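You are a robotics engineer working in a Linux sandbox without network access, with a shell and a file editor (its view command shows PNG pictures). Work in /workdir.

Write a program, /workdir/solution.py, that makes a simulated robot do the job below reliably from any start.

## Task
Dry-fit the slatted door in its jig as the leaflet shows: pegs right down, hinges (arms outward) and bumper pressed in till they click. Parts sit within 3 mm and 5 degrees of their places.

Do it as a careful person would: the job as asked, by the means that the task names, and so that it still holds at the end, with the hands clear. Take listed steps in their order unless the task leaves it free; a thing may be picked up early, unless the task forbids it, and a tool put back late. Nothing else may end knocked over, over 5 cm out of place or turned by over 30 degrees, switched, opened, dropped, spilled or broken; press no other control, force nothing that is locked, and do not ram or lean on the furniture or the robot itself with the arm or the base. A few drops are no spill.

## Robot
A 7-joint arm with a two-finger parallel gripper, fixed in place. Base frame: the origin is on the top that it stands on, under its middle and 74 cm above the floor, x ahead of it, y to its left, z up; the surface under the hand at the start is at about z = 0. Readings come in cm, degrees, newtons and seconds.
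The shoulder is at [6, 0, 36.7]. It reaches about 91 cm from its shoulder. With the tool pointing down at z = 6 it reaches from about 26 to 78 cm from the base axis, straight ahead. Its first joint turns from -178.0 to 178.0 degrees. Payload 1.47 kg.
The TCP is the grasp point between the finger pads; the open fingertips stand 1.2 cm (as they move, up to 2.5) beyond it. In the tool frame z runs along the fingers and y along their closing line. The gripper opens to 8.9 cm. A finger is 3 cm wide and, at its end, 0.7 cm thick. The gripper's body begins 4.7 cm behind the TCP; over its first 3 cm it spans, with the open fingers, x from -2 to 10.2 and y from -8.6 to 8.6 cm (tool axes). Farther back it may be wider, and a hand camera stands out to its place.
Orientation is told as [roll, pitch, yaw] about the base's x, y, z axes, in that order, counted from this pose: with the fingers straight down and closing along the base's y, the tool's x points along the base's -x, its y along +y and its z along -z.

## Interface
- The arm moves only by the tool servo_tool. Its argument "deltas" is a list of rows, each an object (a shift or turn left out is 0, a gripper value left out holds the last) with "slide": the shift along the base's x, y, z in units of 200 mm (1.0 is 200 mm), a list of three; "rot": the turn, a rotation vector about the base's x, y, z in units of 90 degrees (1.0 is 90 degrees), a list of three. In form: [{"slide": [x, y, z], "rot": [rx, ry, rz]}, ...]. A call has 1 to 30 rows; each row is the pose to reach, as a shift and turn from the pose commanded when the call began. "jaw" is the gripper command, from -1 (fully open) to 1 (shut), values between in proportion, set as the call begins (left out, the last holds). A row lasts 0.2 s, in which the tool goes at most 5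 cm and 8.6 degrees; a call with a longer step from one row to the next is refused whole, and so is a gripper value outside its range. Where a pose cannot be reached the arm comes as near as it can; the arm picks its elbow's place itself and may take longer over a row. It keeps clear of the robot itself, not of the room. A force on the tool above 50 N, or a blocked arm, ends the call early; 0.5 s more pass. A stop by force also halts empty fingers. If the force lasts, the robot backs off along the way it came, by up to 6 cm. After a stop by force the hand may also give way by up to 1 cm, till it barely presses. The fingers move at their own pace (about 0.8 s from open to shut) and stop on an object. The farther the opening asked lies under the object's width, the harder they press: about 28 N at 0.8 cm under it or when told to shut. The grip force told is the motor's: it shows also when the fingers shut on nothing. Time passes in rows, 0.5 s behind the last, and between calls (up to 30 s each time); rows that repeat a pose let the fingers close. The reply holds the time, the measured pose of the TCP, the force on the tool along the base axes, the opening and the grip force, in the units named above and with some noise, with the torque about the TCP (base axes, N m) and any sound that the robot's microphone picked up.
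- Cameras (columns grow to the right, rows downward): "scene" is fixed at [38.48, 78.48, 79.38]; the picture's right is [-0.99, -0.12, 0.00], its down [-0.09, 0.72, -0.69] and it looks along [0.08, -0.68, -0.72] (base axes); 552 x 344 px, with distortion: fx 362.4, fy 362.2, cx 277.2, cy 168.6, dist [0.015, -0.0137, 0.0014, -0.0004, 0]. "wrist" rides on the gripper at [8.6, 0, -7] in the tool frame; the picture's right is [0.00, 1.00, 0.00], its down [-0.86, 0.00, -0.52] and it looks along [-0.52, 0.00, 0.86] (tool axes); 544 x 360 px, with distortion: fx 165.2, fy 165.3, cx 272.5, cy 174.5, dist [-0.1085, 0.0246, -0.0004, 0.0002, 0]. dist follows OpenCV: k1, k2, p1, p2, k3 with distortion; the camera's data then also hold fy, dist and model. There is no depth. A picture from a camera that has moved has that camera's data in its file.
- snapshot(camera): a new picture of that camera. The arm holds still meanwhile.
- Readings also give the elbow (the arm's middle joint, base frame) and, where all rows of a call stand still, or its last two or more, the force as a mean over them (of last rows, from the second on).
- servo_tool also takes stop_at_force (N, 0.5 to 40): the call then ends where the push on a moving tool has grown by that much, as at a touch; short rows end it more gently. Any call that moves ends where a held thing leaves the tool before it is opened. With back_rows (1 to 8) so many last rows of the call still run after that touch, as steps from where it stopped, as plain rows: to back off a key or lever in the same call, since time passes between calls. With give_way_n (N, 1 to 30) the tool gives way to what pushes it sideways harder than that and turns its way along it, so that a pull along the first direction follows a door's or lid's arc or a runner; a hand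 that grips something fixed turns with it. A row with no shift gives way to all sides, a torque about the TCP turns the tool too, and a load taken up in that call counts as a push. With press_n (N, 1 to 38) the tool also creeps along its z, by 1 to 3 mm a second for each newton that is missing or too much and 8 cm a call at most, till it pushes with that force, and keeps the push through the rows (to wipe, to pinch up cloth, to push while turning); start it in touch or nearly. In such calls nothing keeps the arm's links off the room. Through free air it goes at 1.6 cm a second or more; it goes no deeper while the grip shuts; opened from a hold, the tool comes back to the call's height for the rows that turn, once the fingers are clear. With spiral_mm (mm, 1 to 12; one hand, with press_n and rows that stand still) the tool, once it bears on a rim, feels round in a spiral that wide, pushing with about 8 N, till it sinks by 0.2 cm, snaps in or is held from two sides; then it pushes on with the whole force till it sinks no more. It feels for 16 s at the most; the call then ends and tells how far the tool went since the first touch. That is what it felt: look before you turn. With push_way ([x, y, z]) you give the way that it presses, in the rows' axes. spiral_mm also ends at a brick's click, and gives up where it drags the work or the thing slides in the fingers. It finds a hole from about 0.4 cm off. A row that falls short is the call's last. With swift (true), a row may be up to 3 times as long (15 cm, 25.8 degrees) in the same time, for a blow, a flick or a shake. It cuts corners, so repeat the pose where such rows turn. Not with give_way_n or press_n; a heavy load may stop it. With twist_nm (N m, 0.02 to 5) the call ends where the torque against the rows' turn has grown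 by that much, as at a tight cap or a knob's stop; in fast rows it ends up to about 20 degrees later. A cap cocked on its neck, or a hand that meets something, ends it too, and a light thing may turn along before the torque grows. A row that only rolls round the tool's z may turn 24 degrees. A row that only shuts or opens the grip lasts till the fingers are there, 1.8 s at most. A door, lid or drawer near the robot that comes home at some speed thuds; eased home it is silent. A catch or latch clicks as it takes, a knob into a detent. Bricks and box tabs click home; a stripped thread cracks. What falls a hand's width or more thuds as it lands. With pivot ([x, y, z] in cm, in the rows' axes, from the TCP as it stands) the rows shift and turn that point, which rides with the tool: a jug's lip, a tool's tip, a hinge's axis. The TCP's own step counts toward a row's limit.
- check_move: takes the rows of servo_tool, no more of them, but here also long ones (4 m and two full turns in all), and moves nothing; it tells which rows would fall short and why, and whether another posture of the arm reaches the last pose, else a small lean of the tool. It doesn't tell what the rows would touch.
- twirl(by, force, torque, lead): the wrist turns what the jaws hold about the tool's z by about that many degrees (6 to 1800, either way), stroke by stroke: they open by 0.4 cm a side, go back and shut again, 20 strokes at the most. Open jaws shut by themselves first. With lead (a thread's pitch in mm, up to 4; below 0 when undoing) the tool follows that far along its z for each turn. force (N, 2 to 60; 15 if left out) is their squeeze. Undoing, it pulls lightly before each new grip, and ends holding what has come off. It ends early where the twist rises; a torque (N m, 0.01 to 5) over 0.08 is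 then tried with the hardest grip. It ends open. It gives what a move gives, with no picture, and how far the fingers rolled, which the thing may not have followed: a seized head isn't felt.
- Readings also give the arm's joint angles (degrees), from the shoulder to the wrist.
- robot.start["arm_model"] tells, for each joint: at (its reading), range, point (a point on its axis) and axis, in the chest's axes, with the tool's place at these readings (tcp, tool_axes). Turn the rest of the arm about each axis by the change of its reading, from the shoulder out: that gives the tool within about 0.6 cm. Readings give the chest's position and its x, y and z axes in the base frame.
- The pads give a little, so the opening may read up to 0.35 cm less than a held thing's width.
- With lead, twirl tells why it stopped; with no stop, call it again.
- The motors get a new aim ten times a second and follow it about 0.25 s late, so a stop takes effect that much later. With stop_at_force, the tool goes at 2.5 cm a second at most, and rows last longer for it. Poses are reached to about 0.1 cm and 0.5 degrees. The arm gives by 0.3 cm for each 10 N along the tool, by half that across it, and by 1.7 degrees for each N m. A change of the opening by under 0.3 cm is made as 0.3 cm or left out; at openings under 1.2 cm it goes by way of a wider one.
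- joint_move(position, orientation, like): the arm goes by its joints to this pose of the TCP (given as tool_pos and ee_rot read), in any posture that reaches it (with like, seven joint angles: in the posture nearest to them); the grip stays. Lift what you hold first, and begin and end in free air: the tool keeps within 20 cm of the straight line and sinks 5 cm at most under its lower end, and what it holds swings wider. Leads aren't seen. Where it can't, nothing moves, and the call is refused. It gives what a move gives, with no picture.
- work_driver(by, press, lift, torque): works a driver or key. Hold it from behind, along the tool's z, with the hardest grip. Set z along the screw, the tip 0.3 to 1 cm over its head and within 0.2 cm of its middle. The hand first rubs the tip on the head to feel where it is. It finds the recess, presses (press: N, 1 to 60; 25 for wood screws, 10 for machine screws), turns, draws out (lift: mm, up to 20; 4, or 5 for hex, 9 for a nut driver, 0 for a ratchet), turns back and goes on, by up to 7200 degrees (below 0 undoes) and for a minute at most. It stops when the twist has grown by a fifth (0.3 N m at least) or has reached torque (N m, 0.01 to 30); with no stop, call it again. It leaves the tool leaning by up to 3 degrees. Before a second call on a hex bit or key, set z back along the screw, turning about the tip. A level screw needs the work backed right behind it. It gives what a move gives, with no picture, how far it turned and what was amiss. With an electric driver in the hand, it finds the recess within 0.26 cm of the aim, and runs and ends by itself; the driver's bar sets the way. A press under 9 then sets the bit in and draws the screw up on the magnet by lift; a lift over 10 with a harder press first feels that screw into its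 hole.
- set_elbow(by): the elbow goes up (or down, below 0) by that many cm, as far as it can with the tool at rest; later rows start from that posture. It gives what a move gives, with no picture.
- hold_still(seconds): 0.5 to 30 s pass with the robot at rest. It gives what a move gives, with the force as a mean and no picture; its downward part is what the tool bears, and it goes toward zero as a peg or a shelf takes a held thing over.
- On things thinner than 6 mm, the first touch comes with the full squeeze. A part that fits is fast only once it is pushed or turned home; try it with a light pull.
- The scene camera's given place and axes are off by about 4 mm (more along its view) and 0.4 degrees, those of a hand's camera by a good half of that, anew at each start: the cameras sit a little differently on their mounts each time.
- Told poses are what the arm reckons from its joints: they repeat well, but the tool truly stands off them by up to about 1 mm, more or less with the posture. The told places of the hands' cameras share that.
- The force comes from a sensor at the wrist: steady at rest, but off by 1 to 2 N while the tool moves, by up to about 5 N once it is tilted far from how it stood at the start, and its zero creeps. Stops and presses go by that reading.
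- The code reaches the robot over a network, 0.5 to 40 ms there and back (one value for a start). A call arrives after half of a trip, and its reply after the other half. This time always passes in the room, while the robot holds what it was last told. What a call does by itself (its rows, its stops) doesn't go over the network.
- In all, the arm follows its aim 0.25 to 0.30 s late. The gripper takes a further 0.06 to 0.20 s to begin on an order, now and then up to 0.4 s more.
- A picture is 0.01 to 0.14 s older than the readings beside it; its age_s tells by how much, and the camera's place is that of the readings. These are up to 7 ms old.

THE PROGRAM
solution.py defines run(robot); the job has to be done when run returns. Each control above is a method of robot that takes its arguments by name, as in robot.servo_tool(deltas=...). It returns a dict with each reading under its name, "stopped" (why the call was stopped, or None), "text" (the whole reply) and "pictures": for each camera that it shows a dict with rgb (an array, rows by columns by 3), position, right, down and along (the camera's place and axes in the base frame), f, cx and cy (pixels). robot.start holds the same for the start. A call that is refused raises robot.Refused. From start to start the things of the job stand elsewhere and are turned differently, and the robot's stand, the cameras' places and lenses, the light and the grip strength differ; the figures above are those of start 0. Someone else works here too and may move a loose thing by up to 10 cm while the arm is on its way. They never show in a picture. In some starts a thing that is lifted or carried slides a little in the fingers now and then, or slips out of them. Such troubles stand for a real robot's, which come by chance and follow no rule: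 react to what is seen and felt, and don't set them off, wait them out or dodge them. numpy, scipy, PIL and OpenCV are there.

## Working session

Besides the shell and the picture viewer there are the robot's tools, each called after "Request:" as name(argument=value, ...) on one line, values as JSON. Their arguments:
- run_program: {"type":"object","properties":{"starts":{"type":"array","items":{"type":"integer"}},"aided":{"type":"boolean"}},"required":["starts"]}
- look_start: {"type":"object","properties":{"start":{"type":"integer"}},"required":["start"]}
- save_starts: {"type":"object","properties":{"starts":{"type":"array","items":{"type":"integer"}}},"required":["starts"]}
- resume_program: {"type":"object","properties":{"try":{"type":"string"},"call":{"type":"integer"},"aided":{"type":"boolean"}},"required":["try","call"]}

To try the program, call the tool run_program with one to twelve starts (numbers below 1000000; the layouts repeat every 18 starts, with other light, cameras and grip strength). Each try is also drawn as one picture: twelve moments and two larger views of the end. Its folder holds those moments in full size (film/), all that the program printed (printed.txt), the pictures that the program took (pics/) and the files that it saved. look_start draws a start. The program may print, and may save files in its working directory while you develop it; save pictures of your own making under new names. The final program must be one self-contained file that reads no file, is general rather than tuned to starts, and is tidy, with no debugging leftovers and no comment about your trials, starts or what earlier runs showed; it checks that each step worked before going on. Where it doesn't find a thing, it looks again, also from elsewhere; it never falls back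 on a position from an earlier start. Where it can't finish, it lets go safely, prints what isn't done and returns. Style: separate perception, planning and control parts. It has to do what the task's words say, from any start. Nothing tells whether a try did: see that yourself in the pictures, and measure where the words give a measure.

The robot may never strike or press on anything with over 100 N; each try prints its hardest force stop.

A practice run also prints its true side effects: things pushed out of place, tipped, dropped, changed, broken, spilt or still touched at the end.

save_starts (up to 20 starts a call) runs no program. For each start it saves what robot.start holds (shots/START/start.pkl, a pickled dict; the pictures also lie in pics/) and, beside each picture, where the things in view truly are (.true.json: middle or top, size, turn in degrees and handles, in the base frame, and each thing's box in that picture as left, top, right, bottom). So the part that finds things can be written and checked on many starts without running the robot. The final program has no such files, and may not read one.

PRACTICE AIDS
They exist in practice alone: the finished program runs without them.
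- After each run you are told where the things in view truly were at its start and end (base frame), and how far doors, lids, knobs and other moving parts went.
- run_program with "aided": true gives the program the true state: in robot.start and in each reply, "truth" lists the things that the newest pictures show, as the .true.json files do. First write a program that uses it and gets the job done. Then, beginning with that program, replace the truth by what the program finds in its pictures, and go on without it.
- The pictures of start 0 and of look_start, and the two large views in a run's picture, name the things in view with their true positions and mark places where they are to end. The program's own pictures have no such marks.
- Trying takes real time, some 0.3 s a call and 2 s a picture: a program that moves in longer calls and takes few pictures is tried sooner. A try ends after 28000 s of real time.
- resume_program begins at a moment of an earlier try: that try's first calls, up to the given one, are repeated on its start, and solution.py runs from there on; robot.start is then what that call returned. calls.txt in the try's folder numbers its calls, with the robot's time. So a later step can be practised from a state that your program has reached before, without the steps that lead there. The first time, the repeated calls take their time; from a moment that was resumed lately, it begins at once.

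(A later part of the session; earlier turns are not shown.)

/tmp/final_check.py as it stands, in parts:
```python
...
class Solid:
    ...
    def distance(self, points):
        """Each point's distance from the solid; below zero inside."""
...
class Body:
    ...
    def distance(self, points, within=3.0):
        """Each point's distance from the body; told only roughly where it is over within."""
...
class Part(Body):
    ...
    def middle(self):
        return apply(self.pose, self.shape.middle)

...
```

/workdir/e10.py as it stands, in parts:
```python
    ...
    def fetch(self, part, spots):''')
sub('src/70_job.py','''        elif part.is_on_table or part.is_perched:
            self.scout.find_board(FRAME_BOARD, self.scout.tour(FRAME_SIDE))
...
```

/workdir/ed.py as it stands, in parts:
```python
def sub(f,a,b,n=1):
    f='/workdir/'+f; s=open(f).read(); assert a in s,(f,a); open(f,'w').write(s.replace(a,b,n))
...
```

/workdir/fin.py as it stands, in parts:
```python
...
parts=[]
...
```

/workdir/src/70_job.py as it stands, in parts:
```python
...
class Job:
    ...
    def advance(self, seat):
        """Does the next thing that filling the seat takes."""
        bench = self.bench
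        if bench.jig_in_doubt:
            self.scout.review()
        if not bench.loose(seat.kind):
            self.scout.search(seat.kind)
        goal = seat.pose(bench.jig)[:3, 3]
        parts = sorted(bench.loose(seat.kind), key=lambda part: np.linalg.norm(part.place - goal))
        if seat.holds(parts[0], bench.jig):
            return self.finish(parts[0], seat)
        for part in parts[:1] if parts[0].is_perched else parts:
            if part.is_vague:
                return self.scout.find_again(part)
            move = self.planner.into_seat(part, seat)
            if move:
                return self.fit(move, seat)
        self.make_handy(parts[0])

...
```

Request:
run_program(starts=[1040,1044], aided=true)

```text
start 1040: the program ran to its end; ended at 1159 s after 625 calls; force stops 0; side effects: none; picture: runs/045_start1040/film.png
truly, at the start (base frame, cm): door jig middle [55.9, 7.8, 1.4], turned 135.0 degrees; hinge stile middle [75.9, -12.7, 2.1], turned 133.0 degrees; bumper stile middle [70.4, -6.9, 2.1], turned 133.0 degrees; half-lap rail middle [79.8, -19.7, 2.1], turned -137.0 degrees; half-lap rail middle [84.9, -25.2, 2.1], turned -137.0 degrees; walnut slat middle [36.6, 16.8, 1.8], turned -135.0 degrees; walnut slat middle [33.1, 20.4, 1.8], turned -135.0 degrees; walnut slat middle [29.6, 23.9, 1.8], turned -135.0 degrees; walnut slat middle [26.0, 27.4, 1.8], turned -135.0 degrees; walnut slat middle [22.5, 31.0, 1.8], turned -135.0 degrees; press-in hinge middle [47.9, 32.0, 4.5], turned 135.0 degrees; press-in hinge middle [41.6, 38.3, 4.5], turned 135.0 degrees; push-in bumper middle [36.4, 43.5, 2.6], turned 135.0 degrees; slat parts board middle [34.7, 29.0, 1.3], turned 135.0 degrees
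truly, at the end (base frame, cm): door jig middle [55.9, 7.8, 1.4], turned 135.0 degrees; hinge stile middle [62.6, 1.0, 3.0], turned 135.0 degrees; bumper stile middle [49.1, 14.5, 3.0], turned 135.0 degrees; half-lap rail middle [46.1, -1.9, 3.0], turned 135.0 degrees; half-lap rail middle [65.6, 17.5, 3.0], turned 135.0 degrees; walnut slat middle [81.4, -11.7, 1.8], turned -90.0 degrees; walnut slat middle [61.8, 13.6, 3.3], turned -45.0 degrees; walnut slat middle [58.9, 10.7, 3.8], turned -45.0 degrees; walnut slat middle [29.6, 25.7, 1.8], turned -123.0 degrees; walnut slat middle [22.5, 31.0, 1.8], turned -135.0 degrees; corner peg middle [44.9, 25.1, 3.0], turned 135.0 degrees; corner peg middle [42.1, 27.9, 3.0], turned 135.0 degrees; corner peg middle [39.3, 30.8, 3.0], turned 135.0 degrees; corner peg middle [36.4, 33.6, 3.0], turned 135.0 degrees; press-in hinge middle [47.9, 32.0, 4.5], turned 135.0 degrees; press-in hinge middle [41.6, 38.3, 4.5], turned 135.0 degrees
oo many setbacks')
                             ^^^^^^^^^^^^^^^^^^^^^^^^^^^^^^^^^^^^^^^
RuntimeError: too many setbacks

calls 625 real 3336 cpu 102 setbacks 7

start 1044: the program ran to its end; ended at 558 s after 339 calls; force stops 0; side effects: none; picture: runs/045_start1044/film.png
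truly, at the start (base frame, cm): door jig middle [48.8, 7.8, 1.4], turned 135.0 degrees; hinge stile middle [68.9, -11.6, 2.1], turned 135.0 degrees; bumper stile middle [63.2, -6.0, 2.1], turned 135.0 degrees; half-lap rail middle [73.0, -18.5, 2.1], turned -135.0 degrees; half-lap rail middle [78.3, -23.8, 2.1], turned -135.0 degrees; walnut slat middle [29.6, 16.8, 1.8], turned -135.0 degrees; walnut slat middle [26.0, 20.4, 1.8], turned -135.0 degrees; walnut slat middle [22.5, 23.9, 1.8], turned -135.0 degrees; walnut slat middle [19.0, 27.4, 1.8], turned -135.0 degrees; walnut slat middle [15.4, 31.0, 1.8], turned -135.0 degrees; corner peg middle [37.8, 25.1, 3.0], turned 135.0 degrees; corner peg middle [35.0, 27.9, 3.0], turned 135.0 degrees; corner peg middle [32.2, 30.8, 3.0], turned 135.0 degrees; corner peg middle [29.4, 33.6, 3.0], turned 135.0 degrees; press-in hinge middle [40.9, 32.0, 4.5], turned 135.0 degrees; press-in hinge middle [34.5, 38.3, 4.5], turned 135.0 degrees
truly, at the end (base frame, cm): door jig middle [48.8, 7.8, 1.4], turned 135.0 degrees; hinge stile middle [55.6, 1.1, 3.0], turned 135.0 degrees; bumper stile middle [42.0, 14.5, 3.0], turned 135.0 degrees; half-lap rail middle [39.0, -1.9, 3.0], turned 135.0 degrees; half-lap rail middle [58.5, 17.5, 3.0], turned -45.0 degrees; walnut slat middle [54.8, 13.6, 3.3], turned 135.0 degrees; walnut slat middle [51.8, 10.7, 3.3], turned -45.0 degrees; walnut slat middle [22.5, 23.9, 1.8], turned -135.0 degrees; walnut slat middle [19.0, 27.4, 1.8], turned -135.0 degrees; walnut slat middle [15.4, 31.0, 1.8], turned -135.0 degrees; corner peg middle [37.8, 25.1, 3.0], turned 135.0 degrees; corner peg middle [35.0, 27.9, 3.0], turned 135.0 degrees; corner peg middle [32.2, 30.8, 3.0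], turned 135.0 degrees; corner peg middle [29.4, 33.6, 3.0], turned 135.0 degrees; press-in hinge middle [40.9, 32.0, 4.5], turned 135.0 degrees; press-in hinge middle [34.5, 38.3, 4.5], turned 135.0 degrees
Done: the door is dry-fitted.
calls 339 real 1176 cpu 45 setbacks 1
```

```bash
cd /workdir && for s in 1040 1044; do echo == $s; sed -n '/PERCH/,$p' runs/045_start$s/log.txt | grep -v "^  \|perch 0" | cut -c1-170 | head -90; done
```

```text
== 1040
185 PERCH 8 0 0.3 1
189 last look slat 0.60 moved 0.07 0.7
191 gripped 2.00 of 2.00 [ 0.06  0.16 -0.09] off 0.04 0.31
199 in hand 0.59 [0.00 0.03 0.03 | 0.0 0.5 -0.0] drift 0.08 0.04 jig 0.63
201   lowered True [0.07 -0.09 1.32 | -0.0 -0.3 0.1] [ 0.3  0.2 -0.1] [-0.01, 0.03, 0.01]
207   top at 0.90 slat 0
221 TURN slat 0.61 [-0.01 -8.35 5.72 | 179.9 0.1 -0.1] [-32.18 5.81 4.01 | 179.9 0.1 -0.1]
225 last look slat 0.59 moved 0.00 0.0
228 gripped 1.19 of 2.00 [ 0.09  0.34 -0.02] off 0.06 0.11
230 SETBACK the slat is not as it was seen
238 inspect slat 0.44(-0.3,-8.2,3.6 T93) 0.38(6.0,-8.2,3.1 T83) 0.30(-5.4,-8.2,3.3 T82)
247 review [0.71] [-0.02 -0.01 0.00 | -0.0 -0.0 -0.0] 0.04
247 MOVE slat 0.94 [24.99 7.17 4.02 | -180.0 -0.0 -90.3]
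251 last look slat 0.59 moved 0.13 0.6
253 gripped 2.00 of 2.00 [-0.15  0.46  0.13] off 0.10 0.17
261 in hand 0.69 [0.06 0.02 -0.01 | 0.0 -0.5 0.0] drift 0.04 0.03 jig 0.43
264   lowered True [0.07 0.07 2.19 | 0.0 -0.2 -0.1] [-0.6  0.7  1.8] [-0.08, 0.0, -0.01]
265   spiral 2.10 [-0.1   0.32  7.64] None
272   slid? 0.66 0.66 [0.05 0.01 0.00 | 0.0 0.1 -0.1]
272 in hand 0.66 [0.05 0.01 0.00 | 0.0 0.1 -0.1] drift 0.04 0.03 jig 0.64
274   lowered True [-0.03 0.01 2.10 | 0.3 -0.2 0.1] [-0.6  0.5  1. ] [-0.09, -0.08, 0.0]
275   spiral 1.96 [-0.25  0.34  7.59] None
282   slid? 0.67 0.69 [0.51 0.01 0.39 | -0.0 -5.1 0.1]
282 in hand 0.67 [0.06 0.02 0.01 | 0.0 -0.8 0.2] drift 0.06 0.03 jig 0.64
284   lowered True [-0.03 0.04 1.94 | -0.0 0.3 0.2] [0.5 0.4 0.6] [-0.07, 0.04, 0.0]
285   spiral 1.80 [-0.29  0.17  7.69] None
293 in hand 0.82 [0.07 -0.04 -0.03 | -0.0 -1.7 -0.3] drift 0.05 0.04 jig 0.47
295   lowered True [0.01 -0.04 -0.17 | -0.0 0.2 -0.0] [0.4 1.  0.5] [-0.16, 0.09, -0.01]
308 review [0.72] [-0.02 0.03 0.00 | -0.0 -0.0 -0.1] 0.06
308 SETBACK the slat is not as it was seen
314 inspect slat 0.61(25.0,7.4,1.6 T9) 0.29(25.1,0.4,1.6 T2) 0.28(24.8,13.0,1.6 T8)
314 MOVE slat 0.91 [24.90 7.35 4.02 | -180.0 -0.0 -90.1]
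318 last look slat 0.57 moved 0.14 0.6
320 gripped 2.00 of 2.00 [-0.21  0.64 -0.08] off 0.04 0.43
328 in hand 0.62 [0.03 0.02 0.01 | 0.0 -0.3 0.1] drift 0.06 0.04 jig 0.60
331   lowered True [-0.01 -0.00 2.25 | -0.1 0.4 0.2] [-0.2  0.5  0.9] [-0.07, 0.03, 0.0]
332   spiral 2.19 [-0.31  0.05  7.56] None
339   slid? 0.68 0.72 [0.09 0.03 0.35 | 0.0 -1.2 0.3]
339 in hand 0.68 [0.05 0.00 0.03 | 0.0 0.8 -0.1] drift 0.06 0.04 jig 0.70
342   lowered True [-0.01 0.05 2.16 | 0.2 -0.3 -0.0] [-0.5  0.5  1.9] [-0.21, -0.13, -0.01]
343   spiral 2.03 [-0.27  0.33  7.43] None
350   slid? 0.72 0.72 [0.03 0.01 -0.01 | 0.0 -0.1 0.1]
350 in hand 0.72 [0.03 0.01 -0.01 | 0.0 -0.1 0.1] drift 0.06 0.03 jig 0.69
352   lowered True [0.04 0.06 2.06 | 0.0 0.1 -0.0] [-0.2  0.5  0.1] [-0.08, -0.03, 0.0]
353   spiral 1.90 [-0.48  0.09  7.54] None
361 in hand 0.78 [0.03 -0.02 -0.01 | -0.0 -1.0 -0.1] drift 0.05 0.05 jig 0.46
363   lowered True [-0.02 -0.02 -0.17 | 0.2 0.3 0.3] [0.2 0.6 1.1] [-0.18, 0.09, 0.0]
376 review [0.74] [-0.04 0.03 0.00 | -0.0 -0.0 -0.0] 0.05
376 SETBACK the slat is not as it was seen
382 inspect slat 0.67(25.0,7.4,1.6 T7) 0.19(13.6,0.7,3.7 T87) 0.13(23.7,12.6,2.2 T95)
382 MOVE slat 0.89 [24.98 7.38 4.02 | 180.0 -0.0 -89.6]
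386 last look slat 0.65 moved 0.12 0.4
388 gripped 2.00 of 2.00 [ 0.04  0.68 -0.08] off 0.07 0.23
396 in hand 0.61 [0.03 0.02 0.03 | 0.0 0.2 0.0] drift 0.08 0.05 jig 0.68
399   lowered True [0.09 0.02 2.13 | -0.1 -0.4 -0.3] [-0.2  0.4  1. ] [-0.13, 0.03, -0.01]
400   spiral 2.03 [-0.52  0.09  7.44] None
407   slid? 0.69 0.74 [0.24 -0.01 0.38 | -0.0 -5.7 -0.0]
407 in hand 0.69 [0.03 0.00 0.01 | 0.0 0.0 -0.0] drift 0.09 0.05 jig 0.69
410   lowered True [0.04 0.02 2.04 | 0.1 0.0 0.3] [-0.1  0.2  0.9] [-0.14, 0.0, 0.0]
411   spiral 1.91 [-0.28  0.02  7.3 ] None
418   slid? 0.71 0.74 [0.20 -0.01 0.37 | -0.0 -5.6 0.0]
418 in hand 0.71 [0.02 -0.00 -0.01 | -0.0 -0.5 0.1] drift 0.08 0.03 jig 0.69
420   lowered True [0.04 -0.04 1.96 | -0.0 0.4 0.1] [-0.7  0.5  0.5] [-0.11, -0.12, -0.01]
421   spiral 1.83 [-0.59  0.05  7.29] None
429 in hand 0.79 [0.02 -0.02 -0.03 | -0.0 -0.9 -0.1] drift 0.04 0.03 jig 0.48
431   lowered True [-0.04 -0.04 -0.17 | 0.2 0.3 -0.1] [-0.3  0.5  0. ] [-0.13, -0.05, 0.0]
444 review [0.73] [-0.02 0.01 0.00 | -0.0 -0.0 -0.0] 0.03
444 SETBACK the slat is not as it was seen
453 review [0.71] [-0.01 -0.02 0.00 | -0.0 -0.0 -0.1] 0.05
485 stock slat 0.71(35.0,7.2,1.7 T1) 0.70(25.0,7.4,1.7 T0) 0.67(29.9,7.2,1.7 T1) 0.66(40.0,7.2,1.7 T1) 0.36(25.0,2.0,1.7 T1) 0.27(29.9,2.2,1.7 T2) 0.25(40.0,9.0,1.6 T1) 0
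485 jig [55.77 7.76 -0.01 | 0.1 -0.1 135.0] mount [0.03 0.06 -0.21 | -0.0 0.2 0.2] ['[29.96 -0.02 -0.03 | -0.0 0.0 0.0]', '[-32.38 0.41 0.01 | 0.0 0.0 -1.8]']
485    hinge stile 0.84(-9.6,0.0,2.9 T0)
485    bumper stile 0.84(9.5,0.0,2.9 T0)
485    rail 0.79(0.1,13.8,2.9 T0) 0.91(-0.0,-13.8,2.9 T0)
485    slat 0.45(0.0,-8.5,3.2 T0) 0.71(35.0,7.2,1.8 T0) 0.70(25.0,7.4,1.8 T0) 0.67(30.0,7.2,1.8 T0) 0.66(39.9,7.2,1.8 T0)
485    peg 0.51(20.0,-4.5,3.0 T0) 0.56(24.0,-4.5,3.0 T0) 0.61(28.0,-4.5,3.0 T0) 0.57(31.9,-4.5,3.0 T0)
485    hinge 0.57(22.7,-11.5,4.5 T0) 0.48(31.7,-11.5,4.5 T0)
485    bumper 1.12(38.9,-11.5,2.5 T0)
485 MOVE slat 0.86 [2.53 -8.43 5.42 | 180.0 -0.0 -178.0]
489 last look slat 0.11 moved 0.00 0.0
489 SETBACK the slat is not as it was seen
496 inspect slat 0.65(-0.2,-8.7,3.5 T90) 0.44(-3.9,-8.7,3.3 T94) 0.40(3.3,-8.6,3.6 T97)
508 TURN slat 2.04 [-0.18 -8.70 6.40 | -179.9 0.3 179.8] [-31.14 -3.62 4.97 | -137.9 -0.0 135.0]
512 last look slat 0.78 moved 0.09 1.7
515 gripped 1.19 of 1.16 [-0.48  0.6  -0.14] off 0.05 0.11
525 in hand 0.64 [-0.00 0.01 0.01 | 0.0 -0.1 -0.2] drift 0.00 0.00 jig 0.00
527   lowered False [-0.02 -0.34 -0.37 | -0.2 0.2 0.2] [-0.5  0.8 -0.5] [-0.08, -0.11, -0.11]
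539 inspect slat 0.69(-31.9,-4.3,1.7 T2) 0.17(-34.2,-2.1,1.7 T8) 0.11(-38.2,1.8,1.7 T3)
539 MOVE slat 0.76 [25.00 7.38 4.01 | -180.0 0.0 -89.7]
543 last look slat 0.72 moved 0.06 0.3
== 1044
161 PERCH 8 0 0.3 1
165 last look slat 0.56 moved 0.10 0.2
168 gripped 2.00 of 2.00 [-0.31  0.02  0.57] off 0.08 0.36
176 in hand 0.59 [0.07 0.03 0.02 | 0.0 -0.0 0.1] drift 0.05 0.02 jig 0.49
178   lowered True [-0.01 0.03 1.28 | -0.1 -0.0 -0.4] [-0.1  0.   0.5] [0.01, -0.06, 0.01]
184   top at 1.26 slat 0
192 MOVE slat 0.61 [0.21 -8.07 6.54 | -179.9 0.1 -180.0]
196 last look slat 0.63 moved 0.00 0.0
198 gripped 2.00 of 2.00 [-0.39  0.04  0.57] off 0.08 0.13
206 in hand 0.68 [0.00 0.04 0.01 | 0.0 -0.9 0.2] drift 0.06 0.04 jig 0.48
208   lowered True [-0.07 0.04 0.44 | 0.1 -0.6 -0.6] [-0.5 -0.3  0.7] [0.03, -0.07, -0.01]
209   spiral -0.21 [-1.8  -1.18  7.74] stopped in row 5: it sank and bears again, or is h
214   home? slat 0.62 True [0.14 -0.02 0.00 | -0.0 -0.0 -0.8] 0.21
217   top at 0.05 slat 0
218 DONE 8 slat 363.5
228 review [0.62] [0.03 -0.01 0.00 | -0.0 -0.0 -0.0] 0.04
228 PERCH 9 0 -0.45 0
232 last look slat 0.56 moved 0.04 0.1
234 gripped 2.00 of 2.00 [-0.23 -0.07  0.97] off 0.02 0.25
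242 in hand 0.54 [0.08 0.04 0.02 | 0.0 -0.7 0.2] drift 0.04 0.00 jig 0.55
244   lowered True [-0.12 0.05 1.28 | -0.2 0.2 0.1] [0.3 0.2 1. ] [0.02, 0.02, 0.0]
249   home? slat 0.31 False [0.00 0.00 0.00 | 0.0 0.0 0.0] 0.00
253   home? slat 0.33 False [0.00 0.00 0.00 | 0.0 0.0 0.0] 0.00
253 SETBACK the slat is not as it was seen
259 inspect slat 0.53(0.0,-3.8,3.5 T90) 0.35(3.8,-3.7,3.5 T88) 0.35(-4.3,-3.8,3.5 T92)
271 TURN slat 2.13 [0.01 -3.75 6.43 | -179.9 -0.1 179.8] [-29.65 -5.36 4.94 | 138.0 -0.0 -75.1]
275 last look slat 0.69 moved 0.12 1.4
277 gripped 1.19 of 1.16 [-0.05  0.23  0.74] off 0.06 0.17
287 in hand 0.60 [-0.02 0.02 -0.00 | 0.0 0.3 0.2] drift 0.00 0.00 jig 0.00
289   lowered False [-0.03 0.31 -0.38 | 0.1 0.2 0.1] [ 0.3 -1.4 -0.6] [0.16, -0.02, 0.11]
301 inspect slat 0.51(-30.3,-5.5,1.7 T11) 0.25(-29.5,-8.7,1.6 T6) 0.22(-29.1,-11.4,1.7 T2)
301 MOVE slat 0.73 [-30.41 -5.47 4.02 | 180.0 0.0 -75.3]
305 last look slat 0.50 moved 0.06 0.6
308 gripped 2.00 of 2.00 [0.11 0.09 0.77] off 0.06 0.09
316 in hand 0.61 [-0.01 0.03 0.03 | 0.0 0.4 0.2] drift 0.07 0.02 jig 0.54
318   lowered True [0.05 0.01 0.59 | 0.0 0.7 -0.4] [-0.7  0.   1.7] [-0.01, 0.0, 0.0]
319   spiral -0.03 [-0.92 -0.39  7.61] stopped in row 5: it sank and bears again, or is h
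324   home? slat 0.54 True [-0.14 -0.09 0.00 | 0.0 -0.0 -180.0] 0.17
327   top at 0.02 slat 0
328 DONE 9 slat 540.3
338 review [0.64] [0.01 -0.03 0.00 | 0.0 0.0 0.1] 0.05
338 door 1.68 1.58 1.81 1.97 1.37 1.52
```

```bash
cd /workdir && sed -n '/^539 MOVE/,$p' runs/045_start1040/log.txt | grep -v "perch 0" | cut -c1-170 | head -50
```

```text
539 MOVE slat 0.76 [25.00 7.38 4.01 | -180.0 0.0 -89.7]
543 last look slat 0.72 moved 0.06 0.3
545 gripped 2.00 of 2.00 [-0.58  0.82  0.13] off 0.02 0.14
553 in hand 0.61 [0.00 0.02 0.02 | 0.0 0.1 0.1] drift 0.09 0.04 jig 0.67
555   lowered True [-0.00 -0.06 0.10 | -0.1 -0.0 0.1] [-0.7  1.2  0.1] [-0.23, -0.12, -0.02]
560   home? slat 0.67 True [-0.11 -0.03 -0.00 | -0.0 -0.0 -179.4] 0.16
563   top at 0.09 slat 0
564 DONE 8 slat 1059.9
564 PERCH 9 0 -0.45 0
568 last look slat 0.66 moved 0.08 0.0
571 gripped 2.00 of 2.00 [-0.36  0.84 -0.08] off 0.06 0.22
580 in hand 0.71 [0.02 0.03 0.02 | 0.0 -0.0 0.2] drift 0.09 0.05 jig 0.64
582   lowered True [0.00 0.03 1.28 | 0.1 -0.1 0.2] [-0.4  1.1 -0.1] [-0.2, -0.08, 0.0]
587   home? slat 0.52 True [-0.10 -0.16 0.00 | -0.0 -0.0 -179.8] 0.21
590   top at 1.00 slat 0
609 dragged [61.05 8.68 7.22 | -179.9 0.0 11.7] [58.88 10.72 7.24 | 180.0 0.0 11.7] [-4.1  2.8  6.9] None
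617 inspect slat 0.36(-2.3,-3.9,3.0 T77) 0.36(-0.0,-4.2,3.2 T0) 0.34(-4.9,-4.1,2.7 T10)
617 MOVE slat 0.76 [34.96 7.18 4.00 | 180.0 -0.0 -89.9]
621 last look slat 0.71 moved 0.06 0.1
623 gripped 2.00 of 2.00 [-0.91  0.96  0.06] off 0.06 0.30
625 SETBACK the slat slipped out
625 Traceback (most recent call last):
  File "solution.py", line 2500, in fill
    self.advance(seat)
    ~~~~~~~~~~~~^^^^^^
  File "solution.py", line 2479, in advance
    return self.fit(move, seat)
           ~~~~~~~~^^^^^^^^^^^^
  File "solution.py", line 2642, in _fit4
    if k not in PERCH: return _fit3(self, move, seat)
                              ~~~~~^^^^^^^^^^^^^^^^^^
  File "solution.py", line 2617, in _fit2
    if not STRESS.get(k): return _fit(self, move, seat)
                                 ~~~~^^^^^^^^^^^^^^^^^^
  File "solution.py", line 2435, in fit
    if hand.plug(move.target) if kind is PEGS else hand.place(move.target, kind.entry):
                                                   ~~~~~~~~~~^^^^^^^^^^^^^^^^^^^^^^^^^
  File "solution.py", line 2238, in place
    self.carry(target, entry + 0.9)
    ~~~~~~~~~~^^^^^^^^^^^^^^^^^^^^^
  File "solution.py", line 2211, in carry
    self.scout.travel(raised(target @ inverse(self.held), height), self.part)
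    ~~~~~~~~~~~~~~~~~^^^^^^^^^^^^^^^^^^^^^^^^^^^^^^^^^^^^^^^^^^^^^^^^^^^^^^^^
  File "solution.py", line 1923, in travel
    raise Setback(f"the {part.kind.name} slipped out")
<run_path>.Setback: the slat slipped out

During handling of the above exception, another exception occurred:

Traceback (most recent call last):
```

```bash
cd /workdir && python3 - <<'E'
from ed import *
sub('src/70_job.py','''        for part in parts[:1] if parts[0].is_perched else parts:
''','''        in_the_way = not seat.kind.is_small and bench.jig.distance(parts[0].middle[None])[0] < 3
        for part in parts[:1] if in_the_way else parts:
''')
sub('src/70_job.py','''        """Does the next thing that filling the seat takes."""''','''        """Does the next thing that filling the seat takes. A bar that lies loose on the jig is dealt with first."""''')
E
python3 fin.py /tmp/final_check.py && python3 mk.py 'MAXSET=30'
```

```text
undefined set() 2512 lines
```

Request:
run_program(starts=[182,183,184,185,187,189])

```text
start 182: the program ran to its end; ended at 1233 s after 677 calls; force stops 0; side effects: none; picture: runs/046_start182/film.png
truly, at the start (base frame, cm): door jig middle [52.3, 11.3, 1.4], turned 135.0 degrees; hinge stile middle [72.4, -8.1, 2.1], turned 135.0 degrees; bumper stile middle [66.8, -2.4, 2.1], turned 135.0 degrees; half-lap rail middle [76.5, -15.0, 2.1], turned -135.0 degrees; half-lap rail middle [85.4, -21.5, 2.0], turned 66.0 degrees; walnut slat middle [33.1, 20.4, 1.8], turned -135.0 degrees; walnut slat middle [29.6, 23.9, 1.8], turned -135.0 degrees; walnut slat middle [26.0, 27.4, 1.8], turned -135.0 degrees; walnut slat middle [22.5, 31.0, 1.8], turned -135.0 degrees; walnut slat middle [19.0, 34.5, 1.8], turned -135.0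 degrees; corner peg middle [41.4, 28.6, 3.0], turned 135.0 degrees; corner peg middle [38.5, 31.5, 3.0], turned 135.0 degrees; corner peg middle [35.7, 34.3, 3.0], turned 135.0 degrees; corner peg middle [32.9, 37.1, 3.0], turned 135.0 degrees; press-in hinge middle [53.1, 37.3, 1.9], turned 19.0 degrees; press-in hinge middle [38.1, 41.9, 4.5], turned 135.0 degrees
truly, at the end (base frame, cm): door jig middle [52.2, 11.3, 1.4], turned 135.0 degrees; hinge stile middle [58.9, 4.5, 3.0], turned 135.0 degrees; bumper stile middle [45.4, 18.0, 3.0], turned 135.0 degrees; half-lap rail middle [42.4, 1.6, 3.0], turned -45.0 degrees; half-lap rail middle [61.9, 21.0, 3.0], turned 135.0 degrees; walnut slat middle [58.1, 17.2, 3.3], turned 135.0 degrees; walnut slat middle [55.2, 14.2, 3.3], turned -45.0 degrees; walnut slat middle [52.2, 11.2, 3.3], turned -45.0 degrees; walnut slat middle [49.2, 8.3, 3.3], turned -45.0 degrees; walnut slat middle [46.2, 5.4, 3.3], turned -45.0 degrees; corner peg middle [49.1, -5.2, 3.9], turned 135.0 degrees; corner peg middle [35.7, 8.3, 3.9], turned 135.0 degrees; corner peg middle [68.6, 14.2, 3.9], turned 135.0 degrees; corner peg middle [55.2, 27.7, 3.9], turned 135.0 degrees; press-in hinge middle [64.7, 9.7, 5.9], turned 135.0 degrees; press-in hinge middle [53.7, -1.3, 5.9], turned 135.0 degrees
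Done: the door is dry-fitted.
calls 677 real 2168 cpu 106 setbacks 0

start 183: the program ran to its end; ended at 1224 s after 667 calls; force stops 0; side effects: none; picture: runs/046_start183/film.png
truly, at the start (base frame, cm): door jig middle [48.8, 14.8, 1.4], turned 135.0 degrees; hinge stile middle [68.5, -6.2, 2.1], turned 134.0 degrees; bumper stile middle [62.9, -0.4, 2.1], turned 134.0 degrees; half-lap rail middle [72.4, -13.2, 2.1], turned -136.0 degrees; half-lap rail middle [79.8, -22.2, 1.8], turned -123.0 degrees; walnut slat middle [29.6, 23.9, 1.8], turned -135.0 degrees; walnut slat middle [26.0, 27.4, 1.8], turned -135.0 degrees; walnut slat middle [22.5, 31.0, 1.8], turned -135.0 degrees; walnut slat middle [19.0, 34.5, 1.8], turned -135.0 degrees; walnut slat middle [15.4, 38.0, 1.8], turned -135.0 degrees; corner peg middle [37.8, 32.2, 3.0], turned 135.0 degrees; corner peg middle [35.0, 35.0, 3.0], turned 135.0 degrees; corner peg middle [32.2, 37.8, 3.0], turned 135.0 degrees; corner peg middle [29.4, 40.7, 3.0], turned 135.0 degrees; press-in hinge middle [48.2, 41.7, 2.1], turned 47.0 degrees; press-in hinge middle [34.5, 45.4, 4.5], turned 135.0 degrees
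truly, at the end (base frame, cm): door jig middle [48.8, 14.8, 1.4], turned 135.0 degrees; hinge stile middle [55.5, 8.1, 3.0], turned 135.0 degrees; bumper stile middle [42.1, 21.6, 3.0], turned 135.0 degrees; half-lap rail middle [39.1, 5.1, 3.0], turned 135.0 degrees; half-lap rail middle [58.6, 24.5, 3.0], turned -45.0 degrees; walnut slat middle [54.7, 20.8, 3.3], turned 135.0 degrees; walnut slat middle [51.8, 17.8, 3.3], turned -45.0 degrees; walnut slat middle [48.8, 14.9, 3.3], turned -45.0 degrees; walnut slat middle [45.9, 11.9, 3.3], turned -45.0 degrees; walnut slat middle [42.9, 9.0, 3.3], turned -45.0 degrees; corner peg middle [32.4, 11.9, 3.9], turned 135.0 degrees; corner peg middle [65.3, 17.8, 3.9], turned 136.0 degrees; corner peg middle [51.8, 31.3, 3.9], turned 137.0 degrees; press-in hinge middle [61.4, 13.3, 5.9], turned 134.0 degrees; press-in hinge middle [50.4, 2.2, 5.9], turned 135.0 degrees; push-in bumper middle [41.7, 22.0, 4.0], turned 135.0 degrees
Done: the door is dry-fitted.
calls 667 real 2169 cpu 123 setbacks 2

start 184: the simulator could not run this start; take another

start 185: the program ran to its end; ended at 1439 s after 748 calls; force stops 0; side effects: none; picture: runs/046_start185/film.png
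truly, at the start (base frame, cm): door jig middle [30.0, -24.0, 1.4], turned 90.0 degrees; hinge stile middle [27.9, -52.4, 2.1], turned 89.0 degrees; bumper stile middle [28.0, -44.4, 2.1], turned 89.0 degrees; half-lap rail middle [25.7, -60.2, 2.1], turned 179.0 degrees; half-lap rail middle [26.7, -68.1, 2.1], turned -10.0 degrees; walnut slat middle [22.8, -4.0, 1.8], turned 180.0 degrees; walnut slat middle [22.8, 1.0, 1.8], turned 180.0 degrees; walnut slat middle [22.8, 6.0, 1.8], turned 180.0 degrees; walnut slat middle [22.8, 11.0, 1.8], turned 180.0 degrees; walnut slat middle [22.8, 16.0, 1.8], turned 180.0 degrees; corner peg middle [34.5, -4.0, 3.0], turned 90.0 degrees; corner peg middle [34.5, 0.0, 3.0], turned 90.0 degrees; corner peg middle [34.5, 4.0, 3.0], turned 90.0 degrees; corner peg middle [34.5, 8.0, 3.0], turned 90.0 degrees; press-in hinge middle [48.4, -4.9, 2.2], turned 0.0 degrees; press-in hinge middle [41.5, 7.7, 4.5], turned 90.0 degrees
truly, at the end (base frame, cm): door jig middle [30.0, -23.8, 1.4], turned 90.0 degrees; hinge stile middle [30.0, -33.3, 3.0], turned 90.0 degrees; bumper stile middle [30.1, -14.3, 3.0], turned 90.0 degrees; half-lap rail middle [16.3, -23.7, 3.0], turned 90.0 degrees; half-lap rail middle [43.8, -23.9, 3.0], turned -90.0 degrees; walnut slat middle [38.4, -23.9, 3.3], turned -91.0 degrees; walnut slat middle [34.2, -23.8, 3.3], turned -91.0 degrees; walnut slat middle [30.0, -23.9, 3.3], turned -91.0 degrees; walnut slat middle [25.9, -23.8, 3.3], turned -91.0 degrees; walnut slat middle [21.7, -23.7, 3.3], turned -91.0 degrees; corner peg middle [16.4, -14.2, 3.9], turned 90.0 degrees; corner peg middle [43.7, -33.4, 3.9], turned 90.0 degrees; corner peg middle [43.9, -14.4, 3.9], turned 93.0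 degrees; press-in hinge middle [37.7, -33.9, 5.9], turned 90.0 degrees; press-in hinge middle [22.1, -33.8, 5.9], turned 90.0 degrees; push-in bumper middle [30.1, -13.7, 4.0], turned -169.0 degrees
Done: the door is dry-fitted.
calls 748 real 2499 cpu 250 setbacks 3

start 187: the program ran to its end; ended at 1142 s after 648 calls; force stops 0; side effects: none; picture: runs/046_start187/film.png
truly, at the start (base frame, cm): door jig middle [48.8, 7.8, 1.4], turned 135.0 degrees; hinge stile middle [68.2, -13.8, 2.1], turned 132.0 degrees; bumper stile middle [62.9, -7.9, 2.1], turned 132.0 degrees; half-lap rail middle [72.0, -21.0, 2.1], turned -138.0 degrees; half-lap rail middle [77.0, -26.5, 2.1], turned -138.0 degrees; walnut slat middle [29.6, 16.8, 1.8], turned -135.0 degrees; walnut slat middle [26.0, 20.4, 1.8], turned -135.0 degrees; walnut slat middle [22.5, 23.9, 1.8], turned -135.0 degrees; walnut slat middle [19.0, 27.4, 1.8], turned -135.0 degrees; walnut slat middle [15.4, 31.0, 1.8], turned -135.0 degrees; corner peg middle [37.8, 25.1, 3.0], turned 135.0 degrees; corner peg middle [35.0, 27.9, 3.0], turned 135.0 degrees; corner peg middle [32.2, 30.8, 3.0], turned 135.0 degrees; corner peg middle [29.4, 33.6, 3.0], turned 135.0 degrees; press-in hinge middle [40.9, 32.0, 4.5], turned 135.0 degrees; press-in hinge middle [34.5, 38.3, 4.5], turned 135.0 degrees
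truly, at the end (base frame, cm): door jig middle [48.8, 7.8, 1.4], turned 135.0 degrees; hinge stile middle [55.5, 1.0, 3.0], turned 135.0 degrees; bumper stile middle [42.1, 14.5, 3.0], turned 135.0 degrees; half-lap rail middle [39.0, -2.0, 3.0], turned 135.0 degrees; half-lap rail middle [58.5, 17.5, 3.0], turned 135.0 degrees; walnut slat middle [54.7, 13.7, 3.3], turned -45.0 degrees; walnut slat middle [51.8, 10.7, 3.3], turned -45.0 degrees; walnut slat middle [48.9, 7.7, 3.3], turned -45.0 degrees; walnut slat middle [45.9, 4.8, 3.3], turned 135.0 degrees; walnut slat middle [42.9, 1.8, 3.3], turned -45.0 degrees; corner peg middle [45.8, -8.7, 3.9], turned 134.0 degrees; corner peg middle [32.3, 4.8, 3.9], turned 135.0 degrees; corner peg middle [65.2, 10.8, 3.9], turned 135.0 degrees; corner peg middle [51.8, 24.2, 3.9], turned 135.0 degrees; press-in hinge middle [50.4, -4.8, 5.9], turned 135.0 degrees; press-in hinge middle [61.4, 6.2, 5.9], turned 135.0 degrees
Done: the door is dry-fitted.
calls 648 real 1976 cpu 79 setbacks 2

start 189: the program ran to its end; ended at 1117 s after 647 calls; force stops 0; side effects: none; picture: runs/046_start189/film.png
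truly, at the start (base frame, cm): door jig middle [55.9, 7.8, 1.4], turned 135.0 degrees; hinge stile middle [75.9, -11.6, 2.1], turned 135.0 degrees; bumper stile middle [70.3, -6.0, 2.1], turned 135.0 degrees; half-lap rail middle [80.0, -18.5, 2.1], turned -135.0 degrees; half-lap rail middle [85.3, -23.8, 2.1], turned -135.0 degrees; walnut slat middle [36.6, 16.8, 1.8], turned -135.0 degrees; walnut slat middle [33.1, 20.4, 1.8], turned -135.0 degrees; walnut slat middle [29.6, 23.9, 1.8], turned -135.0 degrees; walnut slat middle [26.0, 27.4, 1.8], turned -135.0 degrees; walnut slat middle [22.5, 31.0, 1.8], turned -135.0 degrees; corner peg middle [44.9, 25.1, 3.0], turned 135.0 degrees; corner peg middle [42.1, 27.9, 3.0], turned 135.0 degrees; corner peg middle [39.3, 30.8, 3.0], turned 135.0 degrees; corner peg middle [36.4, 33.6, 3.0], turned 135.0 degrees; press-in hinge middle [54.0, 34.7, 2.0], turned 57.0 degrees; press-in hinge middle [44.8, 44.0, 1.6], turned -52.0 degrees
truly, at the end (base frame, cm): door jig middle [55.9, 7.8, 1.4], turned 135.0 degrees; hinge stile middle [62.6, 1.0, 3.0], turned 135.0 degrees; bumper stile middle [49.1, 14.5, 3.0], turned 135.0 degrees; half-lap rail middle [46.2, -2.0, 3.0], turned 135.0 degrees; half-lap rail middle [65.6, 17.5, 3.0], turned 135.0 degrees; walnut slat middle [61.8, 13.6, 3.3], turned -45.0 degrees; walnut slat middle [58.8, 10.7, 3.3], turned 135.0 degrees; walnut slat middle [55.9, 7.8, 3.3], turned 135.0 degrees; walnut slat middle [52.9, 4.8, 3.3], turned -45.0 degrees; walnut slat middle [50.0, 1.8, 3.3], turned -45.0 degrees; corner peg middle [39.4, 4.7, 3.9], turned 134.0 degrees; corner peg middle [72.3, 10.8, 3.9], turned 130.0 degrees; corner peg middle [58.8, 24.2, 3.9], turned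 136.0 degrees; press-in hinge middle [57.4, -4.8, 5.9], turned 135.0 degrees; press-in hinge middle [68.4, 6.2, 5.9], turned 135.0 degrees; push-in bumper middle [48.7, 14.9, 4.0], turned 135.0 degrees
Done: the door is dry-fitted.
calls 647 real 1997 cpu 103 setbacks 0
```

```bash
cd /workdir && ls runs/046_start182/film | head -20 && ls runs/046_start182 | grep -v "^s0" && for s in 183 185 187; do echo == $s; grep -B6 -A3 SETBACK runs/046_start$s/log.txt | grep -v "push" | cut -c1-160; done
```

```text
00_0s.png
01_37s.png
02_67s.png
03_160s.png
04_202s.png
05_297s.png
06_383s.png
07_538s.png
08_662s.png
09_917s.png
10_1076s.png
11_1233s.png
calls.txt
film
film.png
log.txt
pics
printed.txt
solution.py
trace.txt
== 183
44    peg 0.60(20.0,-4.5,3.0 T0) 0.58(24.0,-4.5,3.0 T0) 0.64(28.0,-4.5,3.0 T0) 0.49(32.0,-4.5,3.0 T0)
44    hinge 0.51(31.7,-11.5,4.6 T0)
44    bumper 1.08(39.0,-11.5,2.6 T0)
44 MOVE hinge stile 0.63 [-28.82 0.96 4.31 | 180.0 -0.0 88.6]
49 last look hinge stile 0.77 moved 0.04 0.1
51 gripped 5.02 of 5.00 [-0.13  0.03  0.46] off 0.06 0.26
52 SETBACK the hinge stile slipped out
62 inspect hinge stile 0.61(-28.8,0.9,2.0 T0) 0.20(-31.9,0.7,2.0 T3) 0.00(-28.9,-3.2,2.1 T1)
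62 MOVE hinge stile 0.63 [-28.84 0.94 4.34 | -180.0 -0.0 88.4]
66 last look hinge stile 0.77 moved 0.05 0.1
--
110   home? bumper stile 0.84 True [0.01 0.04 0.01 | 0.0 0.0 -0.2] 0.07
113   top at 0.03 bumper stile 0
114 DONE 1 bumper stile 212.2
114 MOVE rail 0.76 [-36.55 3.15 4.37 | 180.0 0.0 -91.4]
118 last look rail 0.67 moved 0.03 0.0
120 gripped 4.49 of 4.50 [0.29 0.26 0.23] off 0.06 0.29
122 SETBACK the rail slipped out
132 inspect rail 0.77(-24.2,7.1,2.0 T1) 0.28(-22.3,10.2,1.8 T7) 0.24(-20.5,13.0,1.8 T6)
132 MOVE rail 0.71 [-24.18 7.09 4.40 | 180.0 0.0 -122.6]
136 last look rail 0.72 moved 0.04 0.1
== 185
46 MOVE hinge stile 0.63 [-28.40 2.14 4.33 | -180.0 -0.0 89.1]
49 elbow [-52.  40. -17. 104.  17.  39. 102.] [-67.  38.   0. 104.   0.  37. 113.] 56.1 56.52476343409304
52 last look hinge stile 0.82 moved 0.03 0.0
55 gripped 4.99 of 5.00 [ 0.32 -0.09  1.89] off 0.08 0.09
63   slid? 0.31 0.38 [0.21 0.09 0.36 | -0.1 -5.6 0.8]
63 in hand 0.31 [0.06 0.03 0.02 | 0.0 -0.4 0.2] drift 0.01 0.01 jig 0.61
65 SETBACK the hinge stile slipped out
75 inspect hinge stile 0.61(-9.5,0.8,3.3 T2) 0.00(-9.5,-0.0,2.9 T0) 0.00(-9.5,-4.1,3.2 T4)
75 MOVE hinge stile 0.63 [-9.47 0.86 5.69 | 180.0 -0.0 89.8]
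79 last look hinge stile 0.60 moved 0.07 0.0
--
414   lowered True [-0.01 -0.05 0.02 | -0.1 0.0 -0.0] [ 0.1 -0.2  0.2] [0.05, 0.03, -0.03]
419   home? slat 0.66 True [-0.13 0.01 -0.00 | 0.0 -0.0 179.9] 0.13
422   top at 0.04 slat 0
423 DONE 11 slat 780.8
423 MOVE slat 1.04 [39.73 7.56 4.02 | -180.0 -0.0 -89.4]
428 last look slat 0.58 moved 0.06 0.3
430 SETBACK the slat is not as it was seen
437 inspect slat 0.67(39.7,7.6,1.5 T3) 0.31(39.7,11.0,1.6 T3) 0.24(39.7,0.5,1.5 T3)
437 MOVE slat 1.12 [39.76 7.03 4.30 | -180.0 15.0 -89.7]
441 last look slat 0.56 moved 0.05 0.0
--
651 inspect bumper 0.67(-25.1,10.8,2.0 T87) 0.66(-25.1,10.8,2.0 T87) 0.39(-25.2,10.6,1.7 T37)
651 TURN bumper 3.63 [-23.97 8.97 3.99 | 180.0 -60.0 121.6] [-24.19 1.83 4.23 | -179.9 30.0 60.6]
657 last look bumper 0.94 moved 0.05 0.4
660 gripped 1.52 of 1.56 [ 0.02  1.27 -1.28] off 0.06 0.22
666   slid? 0.00 0.00 [0.02 0.00 0.04 | -0.0 -12.0 -0.0]
666 in hand 0.00 [0.00 0.00 0.00 | -0.0 0.0 -0.0] drift 0.05 0.03 jig 0.53
669 SETBACK the bumper slipped out
682 inspect bumper 0.74(-25.9,-0.8,2.0 T64) 0.32(-25.9,-0.7,1.9 T68) 0.28(-26.0,-0.9,2.0 T64)
682 TURN bumper 2.75 [-26.74 -1.91 4.11 | 179.9 3.0 -127.8] [-25.19 1.32 4.31 | 179.9 -59.9 -89.4]
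686 last look bumper 0.88 moved 0.01 0.1
== 187
43    slat 0.65(20.1,7.1,1.8 T0) 0.64(40.1,7.1,1.8 T0) 0.63(30.1,7.1,1.8 T0) 0.62(35.1,7.1,1.8 T0) 0.61(25.1,7.1,1.8 T0)
43    peg 0.58(20.1,-4.6,3.0 T0) 0.57(24.0,-4.6,3.0 T0) 0.57(28.1,-4.6,3.0 T0) 0.53(32.0,-4.6,3.0 T0)
43    hinge 0.56(22.7,-11.6,4.6 T0) 0.41(31.8,-11.6,4.5 T0)
43    bumper 0.62(35.3,-18.3,0.9 T180)
43 MOVE hinge stile 0.64 [-29.05 1.49 4.36 | -180.0 -0.0 87.0]
48 last look hinge stile 0.09 moved 0.00 0.0
48 SETBACK the hinge stile is not as it was seen
55 inspect hinge stile 0.74(-29.9,-1.4,2.2 T0) 0.22(-32.9,-1.6,2.1 T5) 0.00(-30.1,-5.5,2.2 T2)
55 MOVE hinge stile 0.64 [-29.93 -1.39 4.36 | 180.0 -0.0 87.3]
59 last look hinge stile 0.78 moved 0.01 0.1
--
103   home? bumper stile 0.75 True [-0.01 0.04 0.02 | -0.0 -0.0 -0.1] 0.06
106   top at 0.12 bumper stile 0
107 DONE 1 bumper stile 179.3
107 MOVE rail 0.76 [-36.74 3.89 4.43 | 180.0 -0.0 -93.0]
111 last look rail 0.81 moved 0.04 0.1
113 gripped 4.48 of 4.50 [0.06 0.57 0.55] off 0.04 0.22
115 SETBACK the rail slipped out
125 inspect rail 0.81(-36.9,3.9,2.1 T0) 0.32(-36.8,6.9,2.1 T1) 0.31(-37.0,-0.7,2.2 T0)
125 MOVE rail 0.76 [-36.87 3.94 4.41 | 180.0 -0.0 -91.7]
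129 last look rail 0.81 moved 0.05 0.1
```

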